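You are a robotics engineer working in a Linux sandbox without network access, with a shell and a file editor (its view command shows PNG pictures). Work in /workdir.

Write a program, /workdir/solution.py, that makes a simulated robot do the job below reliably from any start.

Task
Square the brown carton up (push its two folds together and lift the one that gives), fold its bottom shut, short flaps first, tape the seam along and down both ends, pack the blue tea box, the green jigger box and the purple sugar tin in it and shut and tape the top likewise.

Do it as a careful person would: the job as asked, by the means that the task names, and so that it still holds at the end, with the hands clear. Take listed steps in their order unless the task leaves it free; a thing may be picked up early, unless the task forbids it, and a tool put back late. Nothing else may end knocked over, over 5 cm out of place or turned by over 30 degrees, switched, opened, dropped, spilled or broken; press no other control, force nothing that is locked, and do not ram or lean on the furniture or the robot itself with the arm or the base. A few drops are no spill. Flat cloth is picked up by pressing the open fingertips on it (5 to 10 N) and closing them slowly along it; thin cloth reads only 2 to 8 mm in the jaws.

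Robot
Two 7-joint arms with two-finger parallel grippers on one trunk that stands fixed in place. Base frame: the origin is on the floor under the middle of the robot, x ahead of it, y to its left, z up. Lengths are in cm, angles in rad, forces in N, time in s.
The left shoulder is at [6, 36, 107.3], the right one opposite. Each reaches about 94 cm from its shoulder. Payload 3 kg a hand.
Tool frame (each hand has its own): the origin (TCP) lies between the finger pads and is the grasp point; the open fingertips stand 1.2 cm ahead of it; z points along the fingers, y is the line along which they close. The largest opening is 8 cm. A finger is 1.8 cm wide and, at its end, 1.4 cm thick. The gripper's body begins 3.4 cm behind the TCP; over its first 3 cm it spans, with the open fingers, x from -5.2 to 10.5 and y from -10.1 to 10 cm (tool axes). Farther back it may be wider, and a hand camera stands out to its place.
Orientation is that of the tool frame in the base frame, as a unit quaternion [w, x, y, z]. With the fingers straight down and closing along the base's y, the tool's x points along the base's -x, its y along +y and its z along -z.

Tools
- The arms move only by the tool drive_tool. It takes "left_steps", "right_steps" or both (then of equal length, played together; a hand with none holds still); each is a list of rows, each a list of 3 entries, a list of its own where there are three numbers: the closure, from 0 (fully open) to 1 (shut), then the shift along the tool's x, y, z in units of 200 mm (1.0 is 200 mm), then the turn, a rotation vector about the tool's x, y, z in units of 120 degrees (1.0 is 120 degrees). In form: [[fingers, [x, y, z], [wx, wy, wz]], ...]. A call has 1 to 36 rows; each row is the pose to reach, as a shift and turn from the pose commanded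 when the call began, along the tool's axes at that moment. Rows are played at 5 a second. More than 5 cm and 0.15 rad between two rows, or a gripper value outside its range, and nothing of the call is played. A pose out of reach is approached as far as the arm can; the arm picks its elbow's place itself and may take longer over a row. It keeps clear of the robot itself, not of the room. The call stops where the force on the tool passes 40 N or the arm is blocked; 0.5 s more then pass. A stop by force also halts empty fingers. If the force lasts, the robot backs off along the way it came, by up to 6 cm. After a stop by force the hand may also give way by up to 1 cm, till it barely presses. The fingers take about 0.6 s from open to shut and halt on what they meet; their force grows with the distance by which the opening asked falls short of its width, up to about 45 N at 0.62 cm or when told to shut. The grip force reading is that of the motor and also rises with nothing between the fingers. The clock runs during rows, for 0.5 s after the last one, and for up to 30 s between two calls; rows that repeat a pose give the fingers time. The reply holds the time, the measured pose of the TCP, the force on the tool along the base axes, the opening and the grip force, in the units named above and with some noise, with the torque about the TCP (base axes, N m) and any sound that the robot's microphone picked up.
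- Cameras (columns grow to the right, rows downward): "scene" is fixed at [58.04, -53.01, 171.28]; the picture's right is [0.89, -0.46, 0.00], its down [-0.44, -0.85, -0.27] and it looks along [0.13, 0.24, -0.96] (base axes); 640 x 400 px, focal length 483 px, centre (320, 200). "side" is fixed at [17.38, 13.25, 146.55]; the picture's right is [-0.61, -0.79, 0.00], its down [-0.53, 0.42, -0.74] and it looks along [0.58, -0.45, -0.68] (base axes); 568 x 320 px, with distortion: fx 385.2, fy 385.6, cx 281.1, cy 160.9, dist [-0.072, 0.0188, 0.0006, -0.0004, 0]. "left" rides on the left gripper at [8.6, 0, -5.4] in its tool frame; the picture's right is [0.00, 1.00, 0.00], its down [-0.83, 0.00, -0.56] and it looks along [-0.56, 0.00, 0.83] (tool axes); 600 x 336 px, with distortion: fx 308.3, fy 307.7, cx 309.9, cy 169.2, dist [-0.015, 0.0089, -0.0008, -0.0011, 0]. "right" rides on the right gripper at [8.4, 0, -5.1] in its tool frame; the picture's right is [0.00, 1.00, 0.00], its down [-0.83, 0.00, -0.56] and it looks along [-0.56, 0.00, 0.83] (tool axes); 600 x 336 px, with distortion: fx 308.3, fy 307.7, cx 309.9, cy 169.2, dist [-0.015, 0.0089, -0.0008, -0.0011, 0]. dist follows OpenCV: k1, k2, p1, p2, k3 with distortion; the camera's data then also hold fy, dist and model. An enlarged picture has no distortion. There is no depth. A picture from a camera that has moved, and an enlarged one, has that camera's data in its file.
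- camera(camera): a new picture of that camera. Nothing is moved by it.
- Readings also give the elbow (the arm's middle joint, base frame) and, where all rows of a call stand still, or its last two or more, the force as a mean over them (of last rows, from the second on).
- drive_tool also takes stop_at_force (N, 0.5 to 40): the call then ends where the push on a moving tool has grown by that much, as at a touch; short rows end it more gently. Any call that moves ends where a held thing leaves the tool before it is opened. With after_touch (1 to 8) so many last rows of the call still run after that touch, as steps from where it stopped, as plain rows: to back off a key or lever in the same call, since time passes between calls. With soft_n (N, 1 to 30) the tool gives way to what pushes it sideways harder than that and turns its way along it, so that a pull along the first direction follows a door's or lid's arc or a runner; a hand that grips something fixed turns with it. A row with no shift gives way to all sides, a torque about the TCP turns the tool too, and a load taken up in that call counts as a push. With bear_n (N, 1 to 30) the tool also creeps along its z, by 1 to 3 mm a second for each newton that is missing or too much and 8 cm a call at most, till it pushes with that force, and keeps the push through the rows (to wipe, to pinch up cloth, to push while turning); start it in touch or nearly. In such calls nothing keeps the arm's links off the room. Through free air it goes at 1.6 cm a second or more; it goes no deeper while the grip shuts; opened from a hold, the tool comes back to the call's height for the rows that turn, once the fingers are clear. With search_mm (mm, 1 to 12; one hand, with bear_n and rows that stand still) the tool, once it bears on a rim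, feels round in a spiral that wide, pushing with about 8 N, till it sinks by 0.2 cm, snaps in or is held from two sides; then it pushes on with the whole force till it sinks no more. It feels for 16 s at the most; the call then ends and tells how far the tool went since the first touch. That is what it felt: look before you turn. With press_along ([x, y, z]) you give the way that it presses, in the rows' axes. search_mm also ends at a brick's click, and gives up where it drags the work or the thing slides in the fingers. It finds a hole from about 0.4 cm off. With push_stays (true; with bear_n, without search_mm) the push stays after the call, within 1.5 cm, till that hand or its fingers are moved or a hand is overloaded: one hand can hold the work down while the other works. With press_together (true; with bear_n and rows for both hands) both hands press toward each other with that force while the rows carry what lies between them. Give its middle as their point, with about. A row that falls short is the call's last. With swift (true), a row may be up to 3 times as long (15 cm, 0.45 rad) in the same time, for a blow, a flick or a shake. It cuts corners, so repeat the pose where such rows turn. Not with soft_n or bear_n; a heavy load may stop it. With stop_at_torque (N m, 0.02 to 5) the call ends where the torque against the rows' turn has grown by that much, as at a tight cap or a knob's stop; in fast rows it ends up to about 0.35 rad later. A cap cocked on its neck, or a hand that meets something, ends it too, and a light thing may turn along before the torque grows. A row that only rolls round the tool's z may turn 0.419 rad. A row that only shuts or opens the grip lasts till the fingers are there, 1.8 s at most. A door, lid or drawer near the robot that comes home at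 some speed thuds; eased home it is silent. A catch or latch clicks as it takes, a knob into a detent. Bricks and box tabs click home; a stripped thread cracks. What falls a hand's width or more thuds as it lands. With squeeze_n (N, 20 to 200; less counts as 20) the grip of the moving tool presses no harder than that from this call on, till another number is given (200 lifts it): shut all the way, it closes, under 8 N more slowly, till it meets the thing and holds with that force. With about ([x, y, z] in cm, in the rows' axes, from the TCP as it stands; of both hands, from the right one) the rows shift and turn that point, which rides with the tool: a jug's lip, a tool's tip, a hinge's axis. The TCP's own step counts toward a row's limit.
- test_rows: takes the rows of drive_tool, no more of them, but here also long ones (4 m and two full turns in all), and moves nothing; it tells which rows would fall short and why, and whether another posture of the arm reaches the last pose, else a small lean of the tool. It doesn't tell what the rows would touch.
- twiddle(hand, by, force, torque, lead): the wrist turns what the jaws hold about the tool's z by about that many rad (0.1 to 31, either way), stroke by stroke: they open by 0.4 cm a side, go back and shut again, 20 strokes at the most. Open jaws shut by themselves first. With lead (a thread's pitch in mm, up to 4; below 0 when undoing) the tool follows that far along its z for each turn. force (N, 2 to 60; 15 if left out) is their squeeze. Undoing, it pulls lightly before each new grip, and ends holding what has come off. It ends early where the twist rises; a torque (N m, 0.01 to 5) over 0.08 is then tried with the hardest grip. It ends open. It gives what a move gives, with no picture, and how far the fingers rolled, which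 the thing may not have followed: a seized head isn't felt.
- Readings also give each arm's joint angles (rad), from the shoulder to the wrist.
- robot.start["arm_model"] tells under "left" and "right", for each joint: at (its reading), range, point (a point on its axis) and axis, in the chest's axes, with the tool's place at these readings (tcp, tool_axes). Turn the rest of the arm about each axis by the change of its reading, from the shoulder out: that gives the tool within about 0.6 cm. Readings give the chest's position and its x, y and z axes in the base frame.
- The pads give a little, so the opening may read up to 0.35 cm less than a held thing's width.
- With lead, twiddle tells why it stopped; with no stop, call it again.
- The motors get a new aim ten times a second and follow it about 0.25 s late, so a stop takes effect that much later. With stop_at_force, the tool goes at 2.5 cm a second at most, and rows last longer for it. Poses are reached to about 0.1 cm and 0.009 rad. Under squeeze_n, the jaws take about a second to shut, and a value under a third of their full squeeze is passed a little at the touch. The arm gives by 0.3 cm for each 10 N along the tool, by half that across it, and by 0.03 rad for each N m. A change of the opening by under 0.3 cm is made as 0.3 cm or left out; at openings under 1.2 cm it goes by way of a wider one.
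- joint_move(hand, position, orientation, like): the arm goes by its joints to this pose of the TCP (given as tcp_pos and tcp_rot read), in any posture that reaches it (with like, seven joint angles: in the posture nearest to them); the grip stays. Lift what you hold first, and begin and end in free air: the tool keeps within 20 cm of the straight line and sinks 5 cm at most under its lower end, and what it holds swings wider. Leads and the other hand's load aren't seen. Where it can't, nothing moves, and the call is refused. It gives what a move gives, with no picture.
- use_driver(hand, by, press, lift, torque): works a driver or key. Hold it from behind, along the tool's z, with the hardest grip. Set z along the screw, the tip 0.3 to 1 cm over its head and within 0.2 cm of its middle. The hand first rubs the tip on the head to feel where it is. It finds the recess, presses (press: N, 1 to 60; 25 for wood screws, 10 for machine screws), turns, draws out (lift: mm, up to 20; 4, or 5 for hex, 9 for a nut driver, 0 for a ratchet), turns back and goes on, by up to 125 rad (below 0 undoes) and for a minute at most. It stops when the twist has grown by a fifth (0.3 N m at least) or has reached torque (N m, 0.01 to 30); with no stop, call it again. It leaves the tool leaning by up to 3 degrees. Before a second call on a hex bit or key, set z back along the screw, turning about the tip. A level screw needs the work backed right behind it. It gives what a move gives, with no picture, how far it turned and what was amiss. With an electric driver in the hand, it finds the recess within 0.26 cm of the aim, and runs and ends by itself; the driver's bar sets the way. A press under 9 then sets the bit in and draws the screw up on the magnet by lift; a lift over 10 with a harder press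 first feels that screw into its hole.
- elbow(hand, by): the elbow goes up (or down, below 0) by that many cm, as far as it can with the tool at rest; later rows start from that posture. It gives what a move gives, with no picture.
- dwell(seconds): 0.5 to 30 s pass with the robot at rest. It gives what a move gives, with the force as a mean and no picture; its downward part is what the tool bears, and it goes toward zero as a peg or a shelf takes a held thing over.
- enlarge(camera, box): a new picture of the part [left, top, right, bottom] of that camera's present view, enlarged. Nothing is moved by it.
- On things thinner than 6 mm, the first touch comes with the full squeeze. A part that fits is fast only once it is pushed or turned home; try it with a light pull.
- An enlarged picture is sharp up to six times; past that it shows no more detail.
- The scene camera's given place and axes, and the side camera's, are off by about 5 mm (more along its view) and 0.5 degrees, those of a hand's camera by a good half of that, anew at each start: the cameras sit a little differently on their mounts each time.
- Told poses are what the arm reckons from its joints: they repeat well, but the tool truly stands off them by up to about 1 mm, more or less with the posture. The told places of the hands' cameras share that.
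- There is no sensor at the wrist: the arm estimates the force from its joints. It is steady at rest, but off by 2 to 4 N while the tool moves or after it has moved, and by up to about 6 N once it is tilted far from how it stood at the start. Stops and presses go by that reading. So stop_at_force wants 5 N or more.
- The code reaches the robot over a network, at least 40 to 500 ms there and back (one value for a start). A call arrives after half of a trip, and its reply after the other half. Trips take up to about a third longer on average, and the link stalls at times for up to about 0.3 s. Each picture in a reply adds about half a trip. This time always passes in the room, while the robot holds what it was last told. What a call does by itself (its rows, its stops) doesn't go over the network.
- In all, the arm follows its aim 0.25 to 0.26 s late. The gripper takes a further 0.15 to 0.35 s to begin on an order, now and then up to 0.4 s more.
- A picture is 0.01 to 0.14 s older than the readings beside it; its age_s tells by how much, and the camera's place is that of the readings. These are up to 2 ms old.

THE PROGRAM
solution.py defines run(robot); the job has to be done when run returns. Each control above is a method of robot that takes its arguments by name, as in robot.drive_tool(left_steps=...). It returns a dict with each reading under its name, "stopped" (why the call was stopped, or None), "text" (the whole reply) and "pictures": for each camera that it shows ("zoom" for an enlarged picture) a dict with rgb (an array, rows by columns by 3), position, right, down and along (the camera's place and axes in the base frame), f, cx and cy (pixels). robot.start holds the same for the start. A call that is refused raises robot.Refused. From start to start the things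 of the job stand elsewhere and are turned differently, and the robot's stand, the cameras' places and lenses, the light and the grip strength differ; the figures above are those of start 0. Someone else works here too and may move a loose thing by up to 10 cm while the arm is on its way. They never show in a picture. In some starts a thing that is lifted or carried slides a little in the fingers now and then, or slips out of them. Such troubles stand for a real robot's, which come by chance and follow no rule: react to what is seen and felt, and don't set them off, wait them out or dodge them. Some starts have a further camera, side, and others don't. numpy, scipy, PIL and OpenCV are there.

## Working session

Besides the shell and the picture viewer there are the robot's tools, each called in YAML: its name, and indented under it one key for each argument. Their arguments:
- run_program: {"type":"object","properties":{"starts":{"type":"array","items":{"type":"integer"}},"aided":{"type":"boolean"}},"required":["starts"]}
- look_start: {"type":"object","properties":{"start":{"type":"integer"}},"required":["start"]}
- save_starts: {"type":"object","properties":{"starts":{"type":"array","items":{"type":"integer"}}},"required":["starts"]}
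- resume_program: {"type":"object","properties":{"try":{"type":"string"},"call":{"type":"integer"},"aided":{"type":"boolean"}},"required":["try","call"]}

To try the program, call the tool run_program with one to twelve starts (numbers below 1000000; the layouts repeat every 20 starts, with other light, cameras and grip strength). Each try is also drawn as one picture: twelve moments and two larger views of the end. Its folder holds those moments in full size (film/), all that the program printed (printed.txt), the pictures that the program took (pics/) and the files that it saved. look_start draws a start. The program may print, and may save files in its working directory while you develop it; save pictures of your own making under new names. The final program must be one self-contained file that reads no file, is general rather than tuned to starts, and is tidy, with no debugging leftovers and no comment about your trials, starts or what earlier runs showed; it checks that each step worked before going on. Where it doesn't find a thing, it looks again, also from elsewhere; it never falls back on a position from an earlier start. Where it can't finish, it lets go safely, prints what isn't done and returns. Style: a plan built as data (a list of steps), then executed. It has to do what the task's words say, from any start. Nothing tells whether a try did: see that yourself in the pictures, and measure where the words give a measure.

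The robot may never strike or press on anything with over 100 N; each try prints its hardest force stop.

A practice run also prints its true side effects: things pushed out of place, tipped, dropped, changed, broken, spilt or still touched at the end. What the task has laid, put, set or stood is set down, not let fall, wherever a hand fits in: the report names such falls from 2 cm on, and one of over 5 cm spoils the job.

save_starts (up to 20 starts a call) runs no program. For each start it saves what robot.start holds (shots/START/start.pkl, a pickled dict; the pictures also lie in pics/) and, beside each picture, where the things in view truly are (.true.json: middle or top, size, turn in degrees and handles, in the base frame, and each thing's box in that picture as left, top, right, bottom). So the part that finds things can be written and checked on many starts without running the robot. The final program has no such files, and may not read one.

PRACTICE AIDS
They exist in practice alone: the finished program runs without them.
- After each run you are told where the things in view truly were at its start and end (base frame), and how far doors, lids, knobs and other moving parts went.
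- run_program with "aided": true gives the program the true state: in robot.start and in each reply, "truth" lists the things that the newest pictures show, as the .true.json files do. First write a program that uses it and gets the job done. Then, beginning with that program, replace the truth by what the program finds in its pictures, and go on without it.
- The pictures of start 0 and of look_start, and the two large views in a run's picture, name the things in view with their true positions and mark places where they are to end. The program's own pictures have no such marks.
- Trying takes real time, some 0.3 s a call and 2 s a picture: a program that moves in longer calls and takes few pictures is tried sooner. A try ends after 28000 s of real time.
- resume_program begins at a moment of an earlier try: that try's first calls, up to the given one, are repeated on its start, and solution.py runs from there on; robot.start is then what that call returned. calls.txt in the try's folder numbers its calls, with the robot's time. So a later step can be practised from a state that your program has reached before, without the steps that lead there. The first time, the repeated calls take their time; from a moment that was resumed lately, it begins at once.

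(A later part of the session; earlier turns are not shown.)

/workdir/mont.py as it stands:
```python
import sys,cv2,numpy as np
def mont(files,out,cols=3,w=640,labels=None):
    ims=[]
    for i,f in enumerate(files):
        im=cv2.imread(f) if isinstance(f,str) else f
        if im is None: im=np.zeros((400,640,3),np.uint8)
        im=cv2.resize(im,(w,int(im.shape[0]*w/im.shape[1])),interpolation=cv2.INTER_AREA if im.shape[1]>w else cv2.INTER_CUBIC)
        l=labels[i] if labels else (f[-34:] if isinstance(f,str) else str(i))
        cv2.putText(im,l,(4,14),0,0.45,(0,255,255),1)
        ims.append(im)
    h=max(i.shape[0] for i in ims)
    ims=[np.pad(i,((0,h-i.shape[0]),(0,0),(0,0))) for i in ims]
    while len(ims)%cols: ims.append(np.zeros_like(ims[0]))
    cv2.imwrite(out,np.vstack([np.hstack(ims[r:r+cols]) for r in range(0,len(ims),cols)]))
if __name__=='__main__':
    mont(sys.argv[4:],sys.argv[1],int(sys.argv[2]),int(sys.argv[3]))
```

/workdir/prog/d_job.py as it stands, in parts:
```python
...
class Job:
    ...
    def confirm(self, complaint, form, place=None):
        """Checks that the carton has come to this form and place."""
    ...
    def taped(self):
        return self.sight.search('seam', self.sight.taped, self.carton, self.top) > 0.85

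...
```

run_program:
  starts: [11,15,7,2]
  aided: true

```text
start 11: the program ran to its end; ended at 964 s after 609 calls; force stops 0; side effects: purple sugar tin was let fall 2 cm into its place; picture: runs/066_start11/film.png
truly, at the start (base frame, cm): brown carton middle [68.4, -25.7, 74.2], turned 47.0 degrees; blue tea box middle [66.3, -1.5, 76.1], turned 49.0 degrees; brown carton inside top [71.7, -28.7, 80.8], turned 47.0 degrees; green jigger box middle [72.6, 16.7, 76.1], turned -67.0 degrees; purple sugar tin middle [83.6, 6.4, 76.0], turned -66.0 degrees; brown carton left wall middle [66.4, -27.9, 74.8], turned to 2.0 degrees (shut 90.0, open 0.0); brown carton left bottom flap middle [72.3, -33.3, 74.8], turned to 0.0 degrees (shut 90.0, open 0.0); brown carton left top flap middle [60.5, -22.5, 74.8], turned to 0.0 degrees (shut 90.0, open 0.0); brown carton front bottom flap middle [74.6, -31.4, 74.2], turned to 0.0 degrees (shut 90.0, open 0.0); brown carton front top flap middle [62.2, -20.0, 74.2], turned to 0.0 degrees (shut 90.0, open 0.0); teal tape gun middle [75.0, -60.1, 76.9], turned 10.0 degrees; brown carton back top flap middle [71.0, -10.5, 75.0], turned to 0.0 degrees (shut 90.0, open 0.0); brown carton right top flap middle [73.3, -8.5, 74.4], turned to -0.0 degrees (shut 90.0, open 0.0); brown carton back wall middle [77.2, -16.1, 75.0], turned to 178.0 degrees (shut 90.0, open 0.0); brown carton back bottom flap middle [83.4, -21.8, 75.0], turned to 0.0 degrees (shut 90.0, open 0.0)
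truly, at the end (base frame, cm): brown carton middle [64.1, -16.3, 79.2], turned 159.0 degrees; blue tea box middle [65.9, -10.8, 76.4], turned 71.0 degrees; green jigger box middle [66.6, -10.0, 80.6], turned -110.0 degrees; purple sugar tin middle [60.1, -7.0, 77.5], turned -109.0 degrees; brown carton front top flap middle [64.0, -16.8, 87.6], turned to -8.1 degrees (shut 90.0, open 0.0); brown carton back top flap middle [68.8, -2.5, 87.4], turned to -22.7 degrees (shut 90.0, open 0.0)
truly, parts that move: brown carton left wall turns from 90 (shut) to 0 (open) degrees: 2 at the start, 2 to 135 on the way, 87.1 at the end; brown carton left bottom flap turns from 90 (shut) to 0 (open) degrees: 0 at the start, 0 to 147.4 on the way, 89.7 at the end; brown carton left top flap turns from 90 (shut) to 0 (open) degrees: 0 at the start, -137.4 to 147.8 on the way, 89.3 at the end; brown carton front bottom flap turns from 90 (shut) to 0 (open) degrees: 0 at the start, -0.2 to 90.4 on the way, 90 at the end; brown carton front top flap turns from 90 (shut) to 0 (open) degrees: 0 at the start, -139.7 to 16.8 on the way, -8.1 at the end; brown carton back top flap turns from 90 (shut) to 0 (open) degrees: 0 at the start, -135.8 to 1.3 on the way, -22.7 at the end; brown carton right top flap turns from 90 (shut) to 0 (open) degrees: -0 at the start, -142.6 to 125.8 on the way, 69.2 at the end; brown carton back wall turns from 90 (shut) to 0 (open) degrees: 178 at the start, 45 to 178 on the way, 92.9 at the end
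step 15 call 427 ['pack', 'lower_in', 'need']
pack the purple sugar tin: the purple sugar tin does not go into the carton
step 17 call 497 ['fold_long_flaps', 'need']
fold the top's long flaps: the long flaps are jammed
step 17 call 548 ['close_in_on_carton', 'close_in', 'search', 'need']
fold the top's long flaps: the carton is not to be seen
step 17 call 597 ['close_in_on_carton', 'close_in', 'search', 'need']
fold the top's long flaps: the carton is not to be seen
GAVE UP at 17
carton 66.33 -9.32 -21.5

start 15: the program ran to its end; ended at 863 s after 376 calls; force stops 0; side effects: none; picture: runs/066_start15/film.png
truly, at the start (base frame, cm): brown carton middle [73.8, -23.4, 74.2], turned -97.0 degrees; blue tea box middle [77.0, -6.0, 76.1], turned -69.0 degrees; brown carton inside top [69.3, -22.8, 80.8], turned -97.0 degrees; green jigger box middle [88.0, -5.9, 76.1], turned 106.0 degrees; purple sugar tin middle [81.1, 13.5, 76.0], turned -109.0 degrees; brown carton back bottom flap middle [63.8, -35.2, 75.0], turned to 0.0 degrees (shut 90.0, open 0.0); brown carton front bottom flap middle [65.4, -22.3, 74.2], turned to 0.0 degrees (shut 90.0, open 0.0); brown carton left bottom flap middle [66.2, -19.4, 74.8], turned to 0.0 degrees (shut 90.0, open 0.0); brown carton back wall middle [72.1, -36.2, 75.0], turned to 178.0 degrees (shut 90.0, open 0.0); brown carton right wall middle [71.7, -39.3, 74.4], turned to 2.0 degrees (shut 90.0, open 0.0); brown carton left wall middle [74.1, -20.4, 74.8], turned to 2.0 degrees (shut 90.0, open 0.0); brown carton back top flap middle [80.4, -37.3, 75.0], turned to 0.0 degrees (shut 90.0, open 0.0); brown carton front top flap middle [82.1, -24.4, 74.2], turned to 0.0 degrees (shut 90.0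, open 0.0); brown carton left top flap middle [82.1, -21.4, 74.8], turned to 0.0 degrees (shut 90.0, open 0.0)
truly, at the end (base frame, cm): brown carton middle [64.6, -15.9, 79.2], turned 159.0 degrees; blue tea box middle [75.2, 25.7, 76.1], turned -91.0 degrees; brown carton inside top [67.0, -9.7, 74.8], turned 159.0 degrees; green jigger box middle [84.5, 25.1, 76.1], turned 90.0 degrees; purple sugar tin middle [66.0, 24.9, 76.0], turned -19.0 degrees; brown carton front top flap middle [63.4, -19.0, 84.6], turned to -84.6 degrees (shut 90.0, open 0.0); brown carton right top flap middle [54.5, -5.0, 84.1], turned to -86.9 degrees (shut 90.0, open 0.0); brown carton back top flap middle [70.0, -0.2, 84.9], turned to -80.5 degrees (shut 90.0, open 0.0)
truly, parts that move: brown carton back bottom flap turns from 90 (shut) to 0 (open) degrees: 0 at the start, 0 to 90.4 on the way, 90.1 at the end; brown carton front bottom flap turns from 90 (shut) to 0 (open) degrees: 0 at the start, -0.2 to 90.4 on the way, 90.1 at the end; brown carton left bottom flap turns from 90 (shut) to 0 (open) degrees: 0 at the start, 0 to 148.2 on the way, 89.8 at the end; brown carton back wall turns from 90 (shut) to 0 (open) degrees: 178 at the start, 45 to 178 on the way, 93 at the end; brown carton right wall turns from 90 (shut) to 0 (open) degrees: 2 at the start, 2 to 135 on the way, 87 at the end; brown carton left wall turns from 90 (shut) to 0 (open) degrees: 2 at the start, 2 to 135 on the way, 87 at the end; brown carton back top flap turns from 90 (shut) to 0 (open) degrees: 0 at the start, -134.6 to 1 on the way, -80.5 at the end; brown carton front top flap turns from 90 (shut) to 0 (open) degrees: 0 at the start, -141 to 1.3 on the way, -84.6 at the end
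step 12 call 328 ['splay_flaps', 'confirm', 'need']
bend the top's short flaps out: a short flap has not stayed out
step 12 call 347 ['splay_flaps', 'confirm', 'need']
bend the top's short flaps out: a short flap has not stayed out
step 12 call 364 ['splay_flaps', 'confirm', 'need']
bend the top's short flaps out: a short flap has not stayed out
GAVE UP at 12
carton 66.84 -9.86 -17.8

start 7: the program ran to its end; ended at 879 s after 469 calls; force stops 0; side effects: none; picture: runs/066_start7/film.png
truly, at the start (base frame, cm): brown carton middle [65.2, -26.4, 74.2], turned -83.0 degrees; blue tea box middle [75.6, -5.8, 76.1], turned 95.0 degrees; brown carton inside top [60.8, -27.0, 80.8], turned -83.0 degrees; green jigger box middle [76.8, 15.2, 76.1], turned 19.0 degrees; purple sugar tin middle [66.3, 5.7, 76.0], turned 93.0 degrees; brown carton left bottom flap middle [56.9, -24.5, 74.8], turned to 0.0 degrees (shut 90.0, open 0.0); brown carton front bottom flap middle [56.9, -27.5, 74.2], turned to 0.0 degrees (shut 90.0, open 0.0); brown carton back bottom flap middle [58.6, -40.4, 75.0], turned to 0.0 degrees (shut 90.0, open 0.0); brown carton left wall middle [64.8, -23.4, 74.8], turned to 2.0 degrees (shut 90.0, open 0.0); brown carton right bottom flap middle [59.4, -43.3, 74.4], turned to -0.0 degrees (shut 90.0, open 0.0); brown carton back wall middle [66.9, -39.3, 75.0], turned to 178.0 degrees (shut 90.0, open 0.0); brown carton right wall middle [67.3, -42.3, 74.4], turned to 2.0 degrees (shut 90.0, open 0.0); brown carton left top flap middle [72.8, -22.4, 74.8], turned to 0.0 degrees (shut 90.0, open 0.0); brown carton front top flap middle [73.5, -25.3, 74.2], turned to 0.0 degrees (shut 90.0, open 0.0); brown carton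 back top flap middle [75.2, -38.2, 75.0], turned to 0.0 degrees (shut 90.0, open 0.0)
truly, at the end (base frame, cm): brown carton middle [62.5, -16.2, 79.2], turned 158.0 degrees; blue tea box middle [64.1, -11.2, 76.4], turned 67.0 degrees; green jigger box middle [64.7, -10.4, 80.6], turned 70.0 degrees; purple sugar tin middle [58.3, -7.1, 77.5], turned 78.0 degrees; brown carton front top flap middle [62.3, -16.5, 87.6], turned to -6.1 degrees (shut 90.0, open 0.0); brown carton back top flap middle [67.4, -2.8, 87.5], turned to -16.5 degrees (shut 90.0, open 0.0); brown carton right top flap middle [58.7, -7.4, 85.0], turned to 71.7 degrees (shut 90.0, open 0.0)
truly, parts that move: brown carton left bottom flap turns from 90 (shut) to 0 (open) degrees: 0 at the start, 0 to 148.2 on the way, 89.7 at the end; brown carton front bottom flap turns from 90 (shut) to 0 (open) degrees: 0 at the start, 0 to 90.4 on the way, 90 at the end; brown carton back bottom flap turns from 90 (shut) to 0 (open) degrees: 0 at the start, 0 to 90.4 on the way, 90 at the end; brown carton left wall turns from 90 (shut) to 0 (open) degrees: 2 at the start, 2 to 135 on the way, 88.2 at the end; brown carton right bottom flap turns from 90 (shut) to 0 (open) degrees: -0 at the start, -0 to 149.8 on the way, 89.7 at the end; brown carton back wall turns from 90 (shut) to 0 (open) degrees: 178 at the start, 45 to 178 on the way, 91.8 at the end; brown carton right wall turns from 90 (shut) to 0 (open) degrees: 2 at the start, 2 to 135 on the way, 88.2 at the end; brown carton left top flap turns from 90 (shut) to 0 (open) degrees: 0 at the start, -140.2 to 139.1 on the way, 83.5 at the end
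step 17 call 430 ['fold_long_flaps', 'need']
fold the top's long flaps: the long flaps are jammed
step 17 call 442 ['fold_long_flaps', 'need']
fold the top's long flaps: the long flaps are jammed
step 17 call 455 ['fold_long_flaps', 'need']
fold the top's long flaps: the long flaps are jammed
GAVE UP at 17
carton 64.34 -9.34 -21.8

start 2: the program ran to its end; ended at 796 s after 412 calls; force stops 0; side effects: none; picture: runs/066_start2/film.png
truly, at the start (base frame, cm): blue tea box middle [86.3, 6.5, 76.1], turned -134.0 degrees; brown carton inside top [63.0, -25.0, 80.8], turned -83.0 degrees; green jigger box middle [74.1, 1.0, 76.1], turned -15.0 degrees; purple sugar tin middle [88.2, -6.2, 76.0], turned -175.0 degrees; brown carton back bottom flap middle [60.6, -38.3, 75.0], turned to 0.0 degrees (shut 90.0, open 0.0); brown carton back wall middle [68.9, -37.4, 75.0], turned to 178.0 degrees (shut 90.0, open 0.0); brown carton front bottom flap middle [59.1, -25.4, 74.2], turned to 0.0 degrees (shut 90.0, open 0.0); brown carton left bottom flap middle [59.2, -22.4, 74.8], turned to 0.0 degrees (shut 90.0, open 0.0); brown carton left wall middle [67.1, -21.5, 74.8], turned to 2.0 degrees (shut 90.0, open 0.0); brown carton back top flap middle [77.3, -36.4, 75.0], turned to 0.0 degrees (shut 90.0, open 0.0); brown carton front top flap middle [75.8, -23.5, 74.2], turned to 0.0 degrees (shut 90.0, open 0.0); brown carton left top flap middle [75.1, -20.6, 74.8], turned to 0.0 degrees (shut 90.0, open 0.0)
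truly, at the end (base frame, cm): brown carton middle [64.5, -15.0, 85.6], turned -19.0 degrees; blue tea box middle [60.9, 25.3, 76.1], turned -88.0 degrees; brown carton inside top [66.7, -8.7, 90.1], turned -19.0 degrees; green jigger box middle [71.3, 25.5, 76.1], turned -90.0 degrees; purple sugar tin middle [81.2, 25.1, 76.0], turned -85.0 degrees; brown carton left wall middle [57.9, -5.5, 85.6], turned to 87.0 degrees (shut 90.0, open 0.0); brown carton left bottom flap middle [61.0, -6.8, 90.3], turned to 90.0 degrees (shut 90.0, open 0.0); brown carton front bottom flap middle [65.6, -11.8, 90.7], turned to 90.3 degrees (shut 90.0, open 0.0); brown carton back bottom flap middle [68.4, -5.7, 90.7], turned to 90.3 degrees (shut 90.0, open 0.0)
truly, parts that move: brown carton back bottom flap turns from 90 (shut) to 0 (open) degrees: 0 at the start, 0 to 90.4 on the way, 90.3 at the end; brown carton back wall turns from 90 (shut) to 0 (open) degrees: 178 at the start, 45 to 178 on the way, 93 at the end; brown carton front bottom flap turns from 90 (shut) to 0 (open) degrees: 0 at the start, -0.3 to 90.4 on the way, 90.3 at the end; brown carton left bottom flap turns from 90 (shut) to 0 (open) degrees: 0 at the start, 0 to 147.5 on the way, 90 at the end; brown carton left wall turns from 90 (shut) to 0 (open) degrees: 2 at the start, 2 to 135 on the way, 87 at the end; brown carton back top flap turns from 90 (shut) to 0 (open) degrees: 0 at the start, 0 to 1.2 on the way, 0.8 at the end; brown carton front top flap turns from 90 (shut) to 0 (open) degrees: 0 at the start, 0 to 1.4 on the way, 1 at the end; brown carton left top flap turns from 90 (shut) to 0 (open) degrees: 0 at the start, 0 to 0 on the way, 0 at the end
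step 7 call 274 ['tape_seam', 'need']
tape the bottom: the seam is not all under tape
step 7 call 338 ['tape_seam', 'need']
tape the bottom: the seam is not all under tape
step 7 call 402 ['tape_seam', 'need']
tape the bottom: the seam is not all under tape
GAVE UP at 7
carton 67.01 -9.07 -21.3
```

```bash
cd /workdir
grep -v "^  #.*item" runs/066_start11/sight.txt | cut -c1-230 | sed -n 1,200p | awk 'NR>25' | head -90
```

```text
  #182 prefers   [0.83 5871.86]    0.0s
  #182 prefers   [0.87 2037.89]    0.0s
5 turn the bottom's seam ahead (call 182, t=294)
  #191 carton  (66.63, -8.95, -84.8 deg) [0.98 0.80] err +0.1 -0.1 -1 reck +0.1 -0.1 -1 bbf=1 btf=0 bw=91 fbf=0 ftf=0 lbf=89 ltf=0 lw=89 rbf=90 rtf=-0 rw=89 0.2s
  #201 carton  (66.59, -9.05, -20.1 deg) [0.98 0.91] err -0.1 +0.1 -0 reck -0.2 +0.1 +0 bbf=1 btf=0 bw=93 fbf=-0 ftf=0 lbf=89 ltf=0 lw=87 rbf=90 rtf=-0 rw=87 0.2s
6 fold the bottom's long flaps (call 201, t=320)
  #207 carton  (66.71, -9.01, -20.2 deg) [0.94 0.89] err +0.0 +0.1 -0 reck -0.1 +0.1 -0 bbf=1 btf=0 bw=93 fbf=-0 ftf=0 lbf=89 ltf=0 lw=87 rbf=90 rtf=-0 rw=87 0.3s
  #219 carton  (66.82, -8.91, -20.8 deg) [0.95 0.93] err +0.0 +0.0 -1 reck -0.1 -0.1 -0 bbf=51 btf=1 bw=93 fbf=52 ftf=1 lbf=89 ltf=0 lw=87 rbf=90 rtf=-0 rw=87 0.2s
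  #219 prefers   [0.99 11209.74]    0.0s
  #219 prefers   [0.44 5544.55]    0.0s
7 tape the bottom (call 219, t=352)
  #225 gun  (75.21, -60.05, 10.5 deg) [0.57 1.09 0.75 1.15]    0.6s
  #231 gun  (74.92, -59.94, 9.8 deg) [0.88 1.10 0.86 1.14] err -0.1 +0.2 -0 reck +0.2 +0.1 +0  1.5s
  #240 carton  (66.88, -8.90, -20.6 deg) [0.97 0.92] err +0.1 +0.0 -1 reck +0.0 +0.0 -1 bbf=51 btf=1 bw=93 fbf=52 ftf=1 lbf=89 ltf=0 lw=87 rbf=90 rtf=-0 rw=87 0.2s
  #275 carton  (66.98, -8.91, -20.7 deg) [0.96 0.97] err +0.1 +0.0 -1 reck +0.0 +0.0 -1 fbf=90 lbf=90 lw=87 0.2s
  #279 taped   [0.00 1.00]    0.0s
8 put the tape gun back (call 279, t=474)
  #283 gun  (75.99, -59.89, 9.2 deg) [0.96 0.95 0.91 0.97]    0.5s
9 bring the carton within easy reach (call 283, t=474)
10 turn the carton over (call 283, t=474)
  #290 carton  (67.18, -8.82, -19.7 deg) [0.94 0.96] err +0.3 +0.1 +0 reck +0.1 +0.0 -1 bbf=90 btf=1 bw=93 fbf=90 ftf=1 lbf=90 ltf=0 lw=87 rbf=90 rtf=-0 rw=87 0.2s
  #301 carton  (66.52, -8.95, -20.0 deg) [0.94 0.95] err -0.4 +0.1 -1 reck -0.4 +0.1 -1 bbf=90 btf=1 bw=93 fbf=90 ftf=1 lbf=90 ltf=0 lw=87 rbf=90 rtf=-0 rw=87 0.1s
  #301 carton  (66.63, -8.77, -19.4 deg) [0.94 0.97] err -0.2 +0.3 -0 reck +0.3 +0.3 -1 bbf=90 btf=1 bw=93 fbf=90 ftf=1 lbf=90 ltf=0 lw=87 rbf=90 rtf=-0 rw=87 0.3s
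  #301 prefers   [0.11 5389.25]    0.0s
11 bend the top's long flaps out (call 301, t=516)
  #308 carton  (66.54, -8.91, -19.4 deg) [0.98 0.83] err -0.3 +0.2 -0 reck -0.4 +0.1 -1 bbf=90 btf=1 bw=93 fbf=90 ftf=1 lbf=90 ltf=0 lw=87 rbf=90 rtf=-0 rw=87 0.2s
  #318 carton  (66.59, -8.91, -19.0 deg) [0.96 0.90] err -0.4 +0.3 +0 reck -0.4 +0.3 -0 bbf=90 btf=-82 bw=93 fbf=90 ftf=-84 lbf=90 ltf=0 lw=87 rbf=90 rtf=-0 rw=87 0.1s
  #318 prefers   [0.75 4983.58]    0.0s
  #318 prefers   [0.94 4832.27]    0.0s
12 bend the top's short flaps out (call 318, t=554)
  #324 carton  (66.54, -8.89, -18.7 deg) [0.95 0.84] err -0.4 +0.3 +0 reck -0.4 +0.3 +0 bbf=90 btf=-82 bw=93 fbf=90 ftf=-84 lbf=90 ltf=0 lw=87 rbf=90 rtf=-0 rw=87 0.2s
  #334 carton  (66.35, -8.99, -19.6 deg) [0.97 0.83] err -0.1 +0.6 +2 reck +0.0 +0.7 +3 bbf=90 btf=-81 bw=93 fbf=90 ftf=-84 lbf=90 ltf=-82 lw=87 rbf=90 rtf=-86 rw=87 0.2s
  #334 prefers   [0.47 6513.71]    0.0s
  #334 prefers   [0.77 3399.62]    0.0s
13 pack the blue tea box (call 334, t=587)
  #340 inside blue   [0.00]    0.0s
  #360 carton  (66.32, -9.07, -19.9 deg) [0.93 0.63] err -0.2 +0.5 +2 reck -0.1 +0.6 +2 bbf=90 btf=-81 bw=93 fbf=90 ftf=-84 lbf=90 ltf=-82 lw=87 rbf=90 rtf=-86 rw=87 0.2s
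  #368 inside blue   [19.00]    0.0s
14 pack the green jigger box (call 368, t=625)
  #372 inside green  [0.00]    0.0s
  #392 carton  (66.32, -9.14, -20.0 deg) [0.93 0.59] err -0.1 +0.5 +2 reck -0.1 +0.5 +2 bbf=90 btf=-81 bw=93 fbf=90 ftf=-84 lbf=90 ltf=-82 lw=87 rbf=90 rtf=-86 rw=87 0.2s
  #400 inside green  [27.85]    0.0s
15 pack the purple sugar tin (call 400, t=656)
  #404 inside purpl  [0.78]    0.0s
  #425 carton  (66.32, -9.17, -20.3 deg) [0.95 0.60] err -0.1 +0.5 +2 reck -0.1 +0.5 +2 bbf=90 btf=-81 bw=93 fbf=90 ftf=-84 lbf=90 ltf=-82 lw=87 rbf=90 rtf=-86 rw=87 0.1s
  TROUBLE 427 Trouble('the purple sugar tin does not go into the carton') ['pack', 'lower_in', 'need']
  #439 inside purpl  [1.16]    0.0s
  #459 carton  (66.33, -9.20, -20.5 deg) [0.95 0.60] err -0.3 +0.6 +1 reck -0.3 +0.7 +2 bbf=90 btf=-82 bw=93 fbf=90 ftf=-84 lbf=90 ltf=-82 lw=87 rbf=90 rtf=-86 rw=87 0.1s
  #467 inside purpl  [9.89]    0.0s
16 fold the top's short flaps (call 467, t=742)
  #473 carton  (66.40, -9.27, -20.7 deg) [0.95 0.74] err -0.6 +0.6 +1 reck -0.7 +0.7 +1 bbf=90 btf=-82 bw=93 fbf=90 ftf=-84 lbf=90 ltf=-82 lw=87 rbf=90 rtf=-86 rw=87 0.2s
  #488 carton  (66.34, -9.28, -21.2 deg) [0.94 0.85] err -0.1 +0.5 +2 reck -0.0 +0.5 +2 bbf=90 btf=-81 bw=93 fbf=90 ftf=-84 lbf=90 ltf=89 lw=87 rbf=90 rtf=69 rw=87 0.2s
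  #488 prefers   [0.97 6862.08]    0.0s
  #488 prefers   [0.77 5529.39]    0.0s
17 fold the top's long flaps (call 488, t=802)
  #493 carton  (66.33, -9.32, -21.5 deg) [0.95 0.66] err -0.1 +0.4 +1 reck -0.1 +0.5 +2 bbf=90 btf=-81 bw=93 fbf=90 ftf=-84 lbf=90 ltf=89 lw=87 rbf=90 rtf=69 rw=87 0.1s
  TROUBLE 497 Trouble('the long flaps are jammed') ['fold_long_flaps', 'need']
  #504 carton  None [0.80 0.75] true (66.49, -10.07, 159.0 deg) reck -0.2 +0.8 -1 bbf=90 btf=-23 bw=93 fbf=90 ftf=-8 lbf=90 ltf=89 lw=87 rbf=90 rtf=69 rw=87 0.4s
  #508 carton  None [0.80 0.75] true (66.49, -10.07, 159.0 deg) reck -0.2 +0.8 -1 bbf=90 btf=-23 bw=93 fbf=90 ftf=-8 lbf=90 ltf=89 lw=87 rbf=90 rtf=69 rw=87 0.4s
  #514 carton  None [0.75 0.90] true (66.49, -10.07, 159.0 deg) reck -0.2 +0.8 -1 btf=-23 ftf=-8 0.4s
  #520 carton  None [0.70 0.91] true (66.49, -10.07, 159.0 deg) reck -0.2 +0.8 -1 bbf=90 btf=-23 bw=93 fbf=90 ftf=-8 lbf=90 ltf=89 lw=87 rbf=90 rtf=69 rw=87 0.4s
  #526 carton  None [0.76 0.89] true (66.49, -10.07, 159.0 deg) reck -0.2 +0.8 -1 bbf=90 btf=-23 bw=93 fbf=90 ftf=-8 lbf=90 ltf=89 lw=87 rbf=90 rtf=69 rw=87 0.4s
  #531 carton  None [0.67 0.90] true (66.49, -10.07, 159.0 deg) reck -0.2 +0.8 -1 btf=-23 0.4s
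  #537 carton  None [0.64 0.81] true (66.49, -10.07, 159.0 deg) reck -0.2 +0.8 -1 bbf=90 btf=-23 bw=93 fbf=90 ftf=-8 lbf=90 ltf=89 lw=87 rbf=90 rtf=69 rw=87 0.4s
  #542 carton  None [0.73 0.90] true (66.49, -10.07, 159.0 deg) reck -0.2 +0.8 -1 btf=-23 bw=93 ftf=-8 rtf=69 rw=87 0.4s
  #548 carton  None [0.69 0.90] true (66.49, -10.07, 159.0 deg) reck -0.2 +0.8 -1 bbf=90 btf=-23 bw=93 fbf=90 ftf=-8 lbf=90 ltf=89 lw=87 rbf=90 rtf=69 rw=87 0.4s
  TROUBLE 548 Trouble('the carton is not to be seen') ['fold_long_flaps', 'raise_flaps', 'come_down', 'close_in_on_carton', 'close_in', 'search', 'need']
  #554 carton  None [0.80 0.75] true (66.49, -10.07, 159.0 deg) reck -0.2 +0.8 -1 bbf=90 btf=-23 bw=93 fbf=90 ftf=-8 lbf=90 ltf=89 lw=87 rbf=90 rtf=69 rw=87 0.4s
  #558 carton  None [0.80 0.75] true (66.49, -10.07, 159.0 deg) reck -0.2 +0.8 -1 bbf=90 btf=-23 bw=93 fbf=90 ftf=-8 lbf=90 ltf=89 lw=87 rbf=90 rtf=69 rw=87 0.4s
  #564 carton  None [0.75 0.90] true (66.49, -10.07, 159.0 deg) reck -0.2 +0.8 -1 btf=-23 ftf=-8 0.4s
  #569 carton  None [0.70 0.91] true (66.49, -10.07, 159.0 deg) reck -0.2 +0.8 -1 bbf=90 btf=-23 bw=93 fbf=90 ftf=-8 lbf=90 ltf=89 lw=87 rbf=90 rtf=69 rw=87 0.4s
  #575 carton  None [0.76 0.89] true (66.49, -10.07, 159.0 deg) reck -0.2 +0.8 -1 bbf=90 btf=-23 bw=93 fbf=90 ftf=-8 lbf=90 ltf=89 lw=87 rbf=90 rtf=69 rw=87 0.4s
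  #580 carton  None [0.66 0.90] true (66.49, -10.07, 159.0 deg) reck -0.2 +0.8 -1 btf=-23 0.4s
  #586 carton  None [0.64 0.81] true (66.49, -10.07, 159.0 deg) reck -0.2 +0.8 -1 bbf=90 btf=-23 bw=93 fbf=90 ftf=-8 lbf=90 ltf=89 lw=87 rbf=90 rtf=69 rw=87 0.4s
  #591 carton  None [0.73 0.90] true (66.49, -10.07, 159.0 deg) reck -0.2 +0.8 -1 btf=-23 bw=93 ftf=-8 rtf=69 rw=87 0.5s
  #597 carton  None [0.69 0.90] true (66.49, -10.07, 159.0 deg) reck -0.2 +0.8 -1 bbf=90 btf=-23 bw=93 fbf=90 ftf=-8 lbf=90 ltf=89 lw=87 rbf=90 rtf=69 rw=87 0.4s
  TROUBLE 597 Trouble('the carton is not to be seen') ['fold_long_flaps', 'raise_flaps', 'come_down', 'close_in_on_carton', 'close_in', 'search', 'need']
```

View /workdir/runs/066_start7/film.png

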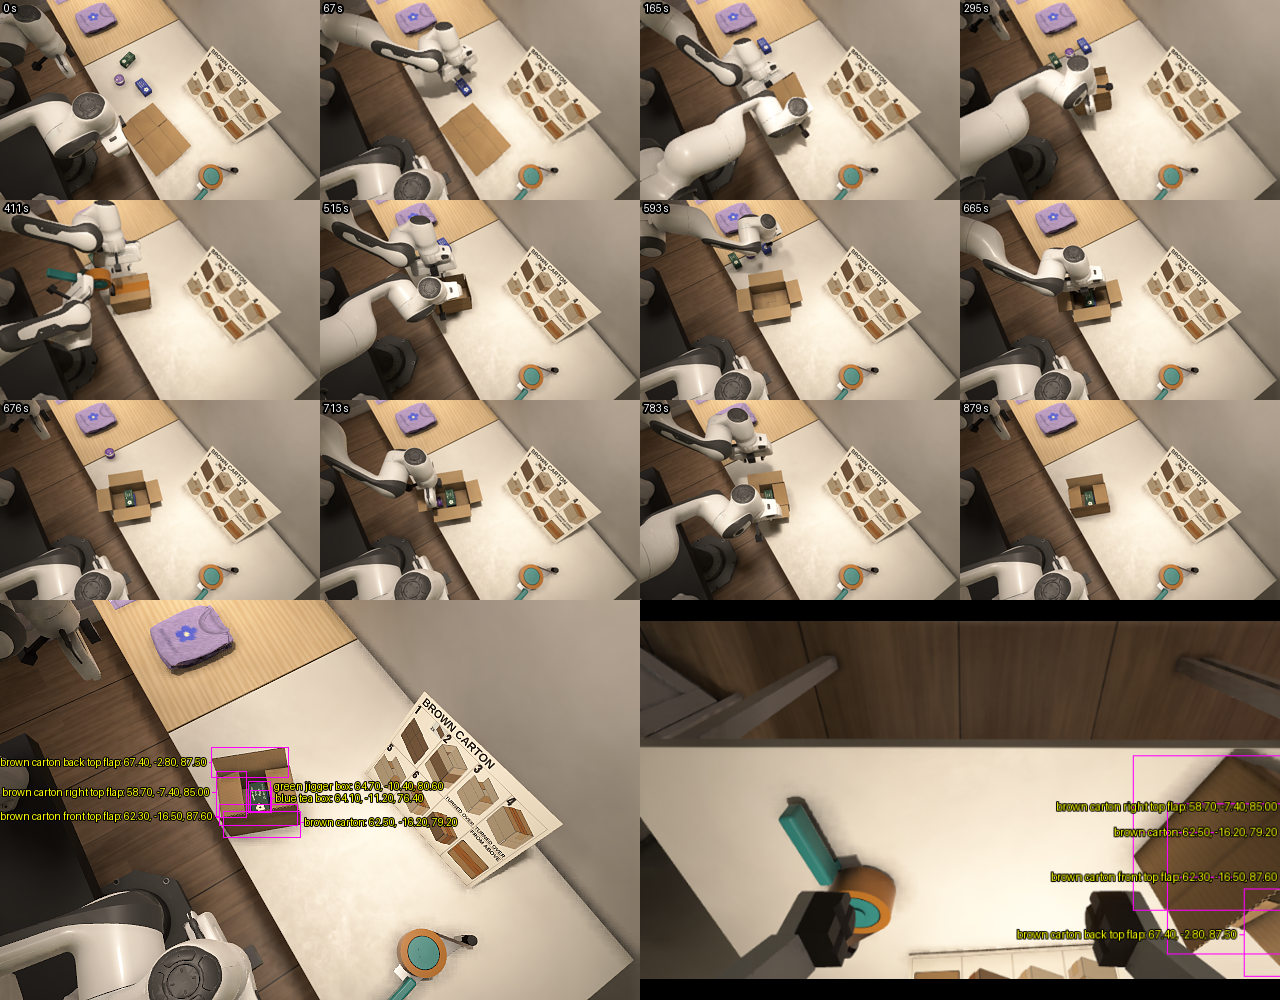

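```bash
cd /workdir && grep -A14 "^12 " runs/066_start15/sight.txt | cut -c1-200; grep -E "taped|TROUBLE" runs/066_start2/sight.txt | cut -c1-150; for s in 7 15 2; do grep -A2 "^5 " runs/066_start$s/sight.txt | grep -o "lw=[0-9]*" | tr '\n' ' '; echo; done; grep "inside purp" runs/066_start7/sight.txt; cat pic.py; ls runs/066_start2/pics | tail -3
```

```text
12 bend the top's short flaps out (call 312, t=697)
  #318 carton  (66.81, -9.78, -16.9 deg) [0.96 0.78] err -0.6 -0.1 +1 reck -0.7 -0.1 +1 bbf=90 btf=-81 bw=93 fbf=90 ftf=-85 lbf=90 ltf=0 lw=87 rbf=90 rtf=-0 rw=87 0.2s
  #328 carton  (66.81, -9.85, -17.1 deg) [0.96 0.67] err -0.4 -0.0 +3 reck -0.4 +0.1 +3 bbf=90 btf=-81 bw=93 fbf=90 ftf=-85 lbf=90 ltf=-85 lw=87 rbf=90 rtf=-84 rw=87 0.2s
  #328 prefers   [0.89 6954.52]    0.0s
  #328 prefers   [-0.73 268.70]    0.0s
  TROUBLE 328 Trouble('a short flap has not stayed out') ['splay_flaps', 'confirm', 'need']
  #337 carton  (66.85, -9.83, -17.4 deg) [0.96 0.81] err -0.3 +0.0 +3 reck -0.4 +0.1 +3 bbf=90 btf=-81 bw=93 fbf=90 ftf=-85 lbf=90 ltf=-85 lw=87 rbf=90 rtf=-84 rw=87 0.2s
  #347 carton  (66.79, -9.86, -17.7 deg) [0.96 0.67] err -0.3 -0.2 +3 reck -0.2 -0.2 +4 bbf=90 btf=-80 bw=93 fbf=90 ftf=-85 lbf=90 ltf=-86 lw=87 rbf=90 rtf=-87 rw=87 0.1s
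  #347 prefers   [0.88 6738.83]    0.0s
  #347 prefers   [-0.74 278.78]    0.0s
  TROUBLE 347 Trouble('a short flap has not stayed out') ['splay_flaps', 'confirm', 'need']
  #354 carton  (66.84, -9.86, -17.8 deg) [0.96 0.81] err -0.3 -0.2 +3 reck -0.2 -0.2 +4 bbf=90 btf=-80 bw=93 fbf=90 ftf=-85 lbf=90 ltf=-86 lw=87 rbf=90 rtf=-87 rw=87 0.2s
  #364 carton  (66.79, -9.86, -18.2 deg) [0.96 0.67] err -0.2 -0.2 +3 reck -0.2 -0.2 +3 bbf=90 btf=-80 bw=93 fbf=90 ftf=-85 lbf=90 ltf=-86 lw=87 rbf=90 rtf=-87 rw=87 0.2s
  #364 prefers   [0.89 6658.76]    0.0s
  #364 prefers   [-0.76 315.34]    0.0s
  #274 taped   [0.00]    0.0s
  TROUBLE 274 Trouble('the seam is not all under tape') ['tape_seam', 'need']
  #278 taped   [0.00]    0.0s
  #338 taped   [0.00]    0.0s
  TROUBLE 338 Trouble('the seam is not all under tape') ['tape_seam', 'need']
  #342 taped   [0.00]    0.0s
  #402 taped   [0.00]    0.0s
  TROUBLE 402 Trouble('the seam is not all under tape') ['tape_seam', 'need']
lw=90 lw=87 
lw=89 lw=87 
lw=90 lw=87 
  #366 inside purpl  [1.28]    0.0s
  #400 inside purpl  [10.03]    0.0s
"""pic.py [cols=3] [w=600] RUN:CALL:cam ... : the picture of that camera taken last before or at that call"""
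import sys, glob, os
from mont import mont
def find(spec):
    run, call, cam = spec.split(':'); d = glob.glob('/workdir/runs/%s*' % run)[0]
    calls = [int(l.split()[0]) for l in open(d + '/calls.txt') if l.split()[-1] in ('camera', 'enlarge') or ' camera' in l and 'refused' not in l]
    files = sorted(f for f in glob.glob(d + '/pics/*.png') if not os.path.basename(f).startswith('000'))
    files.sort(key=lambda f: int(os.path.basename(f).split('_')[0]))
    pairs = list(zip(calls[::-1], files[::-1]))
    return next(f for c, f in pairs if c <= int(call) and cam in f)
if __name__ == '__main__':
    opt = dict(a.split('=') for a in sys.argv[1:] if '=' in a); specs = [a for a in sys.argv[1:] if '=' not in a]
    mont([find(s) if ':' in s else s for s in specs], 'v/m.png', int(opt.get('cols', 3)), int(opt.get('w', 600)), [s[-22:] for s in specs])
441_zoom.png
446_zoom.json
446_zoom.png
```

```bash
cd /workdir && python3 pic.py 066_start15:328:scene 066_start15:328:left 066_start15:328:right 066_start2:274:scene 066_start2:274:left 066_start2:274:right 066_start7:400:scene 066_start7:400:left runs/066_start2/pics/441_zoom.png cols=3 w=560
```

```text
(no output)
```

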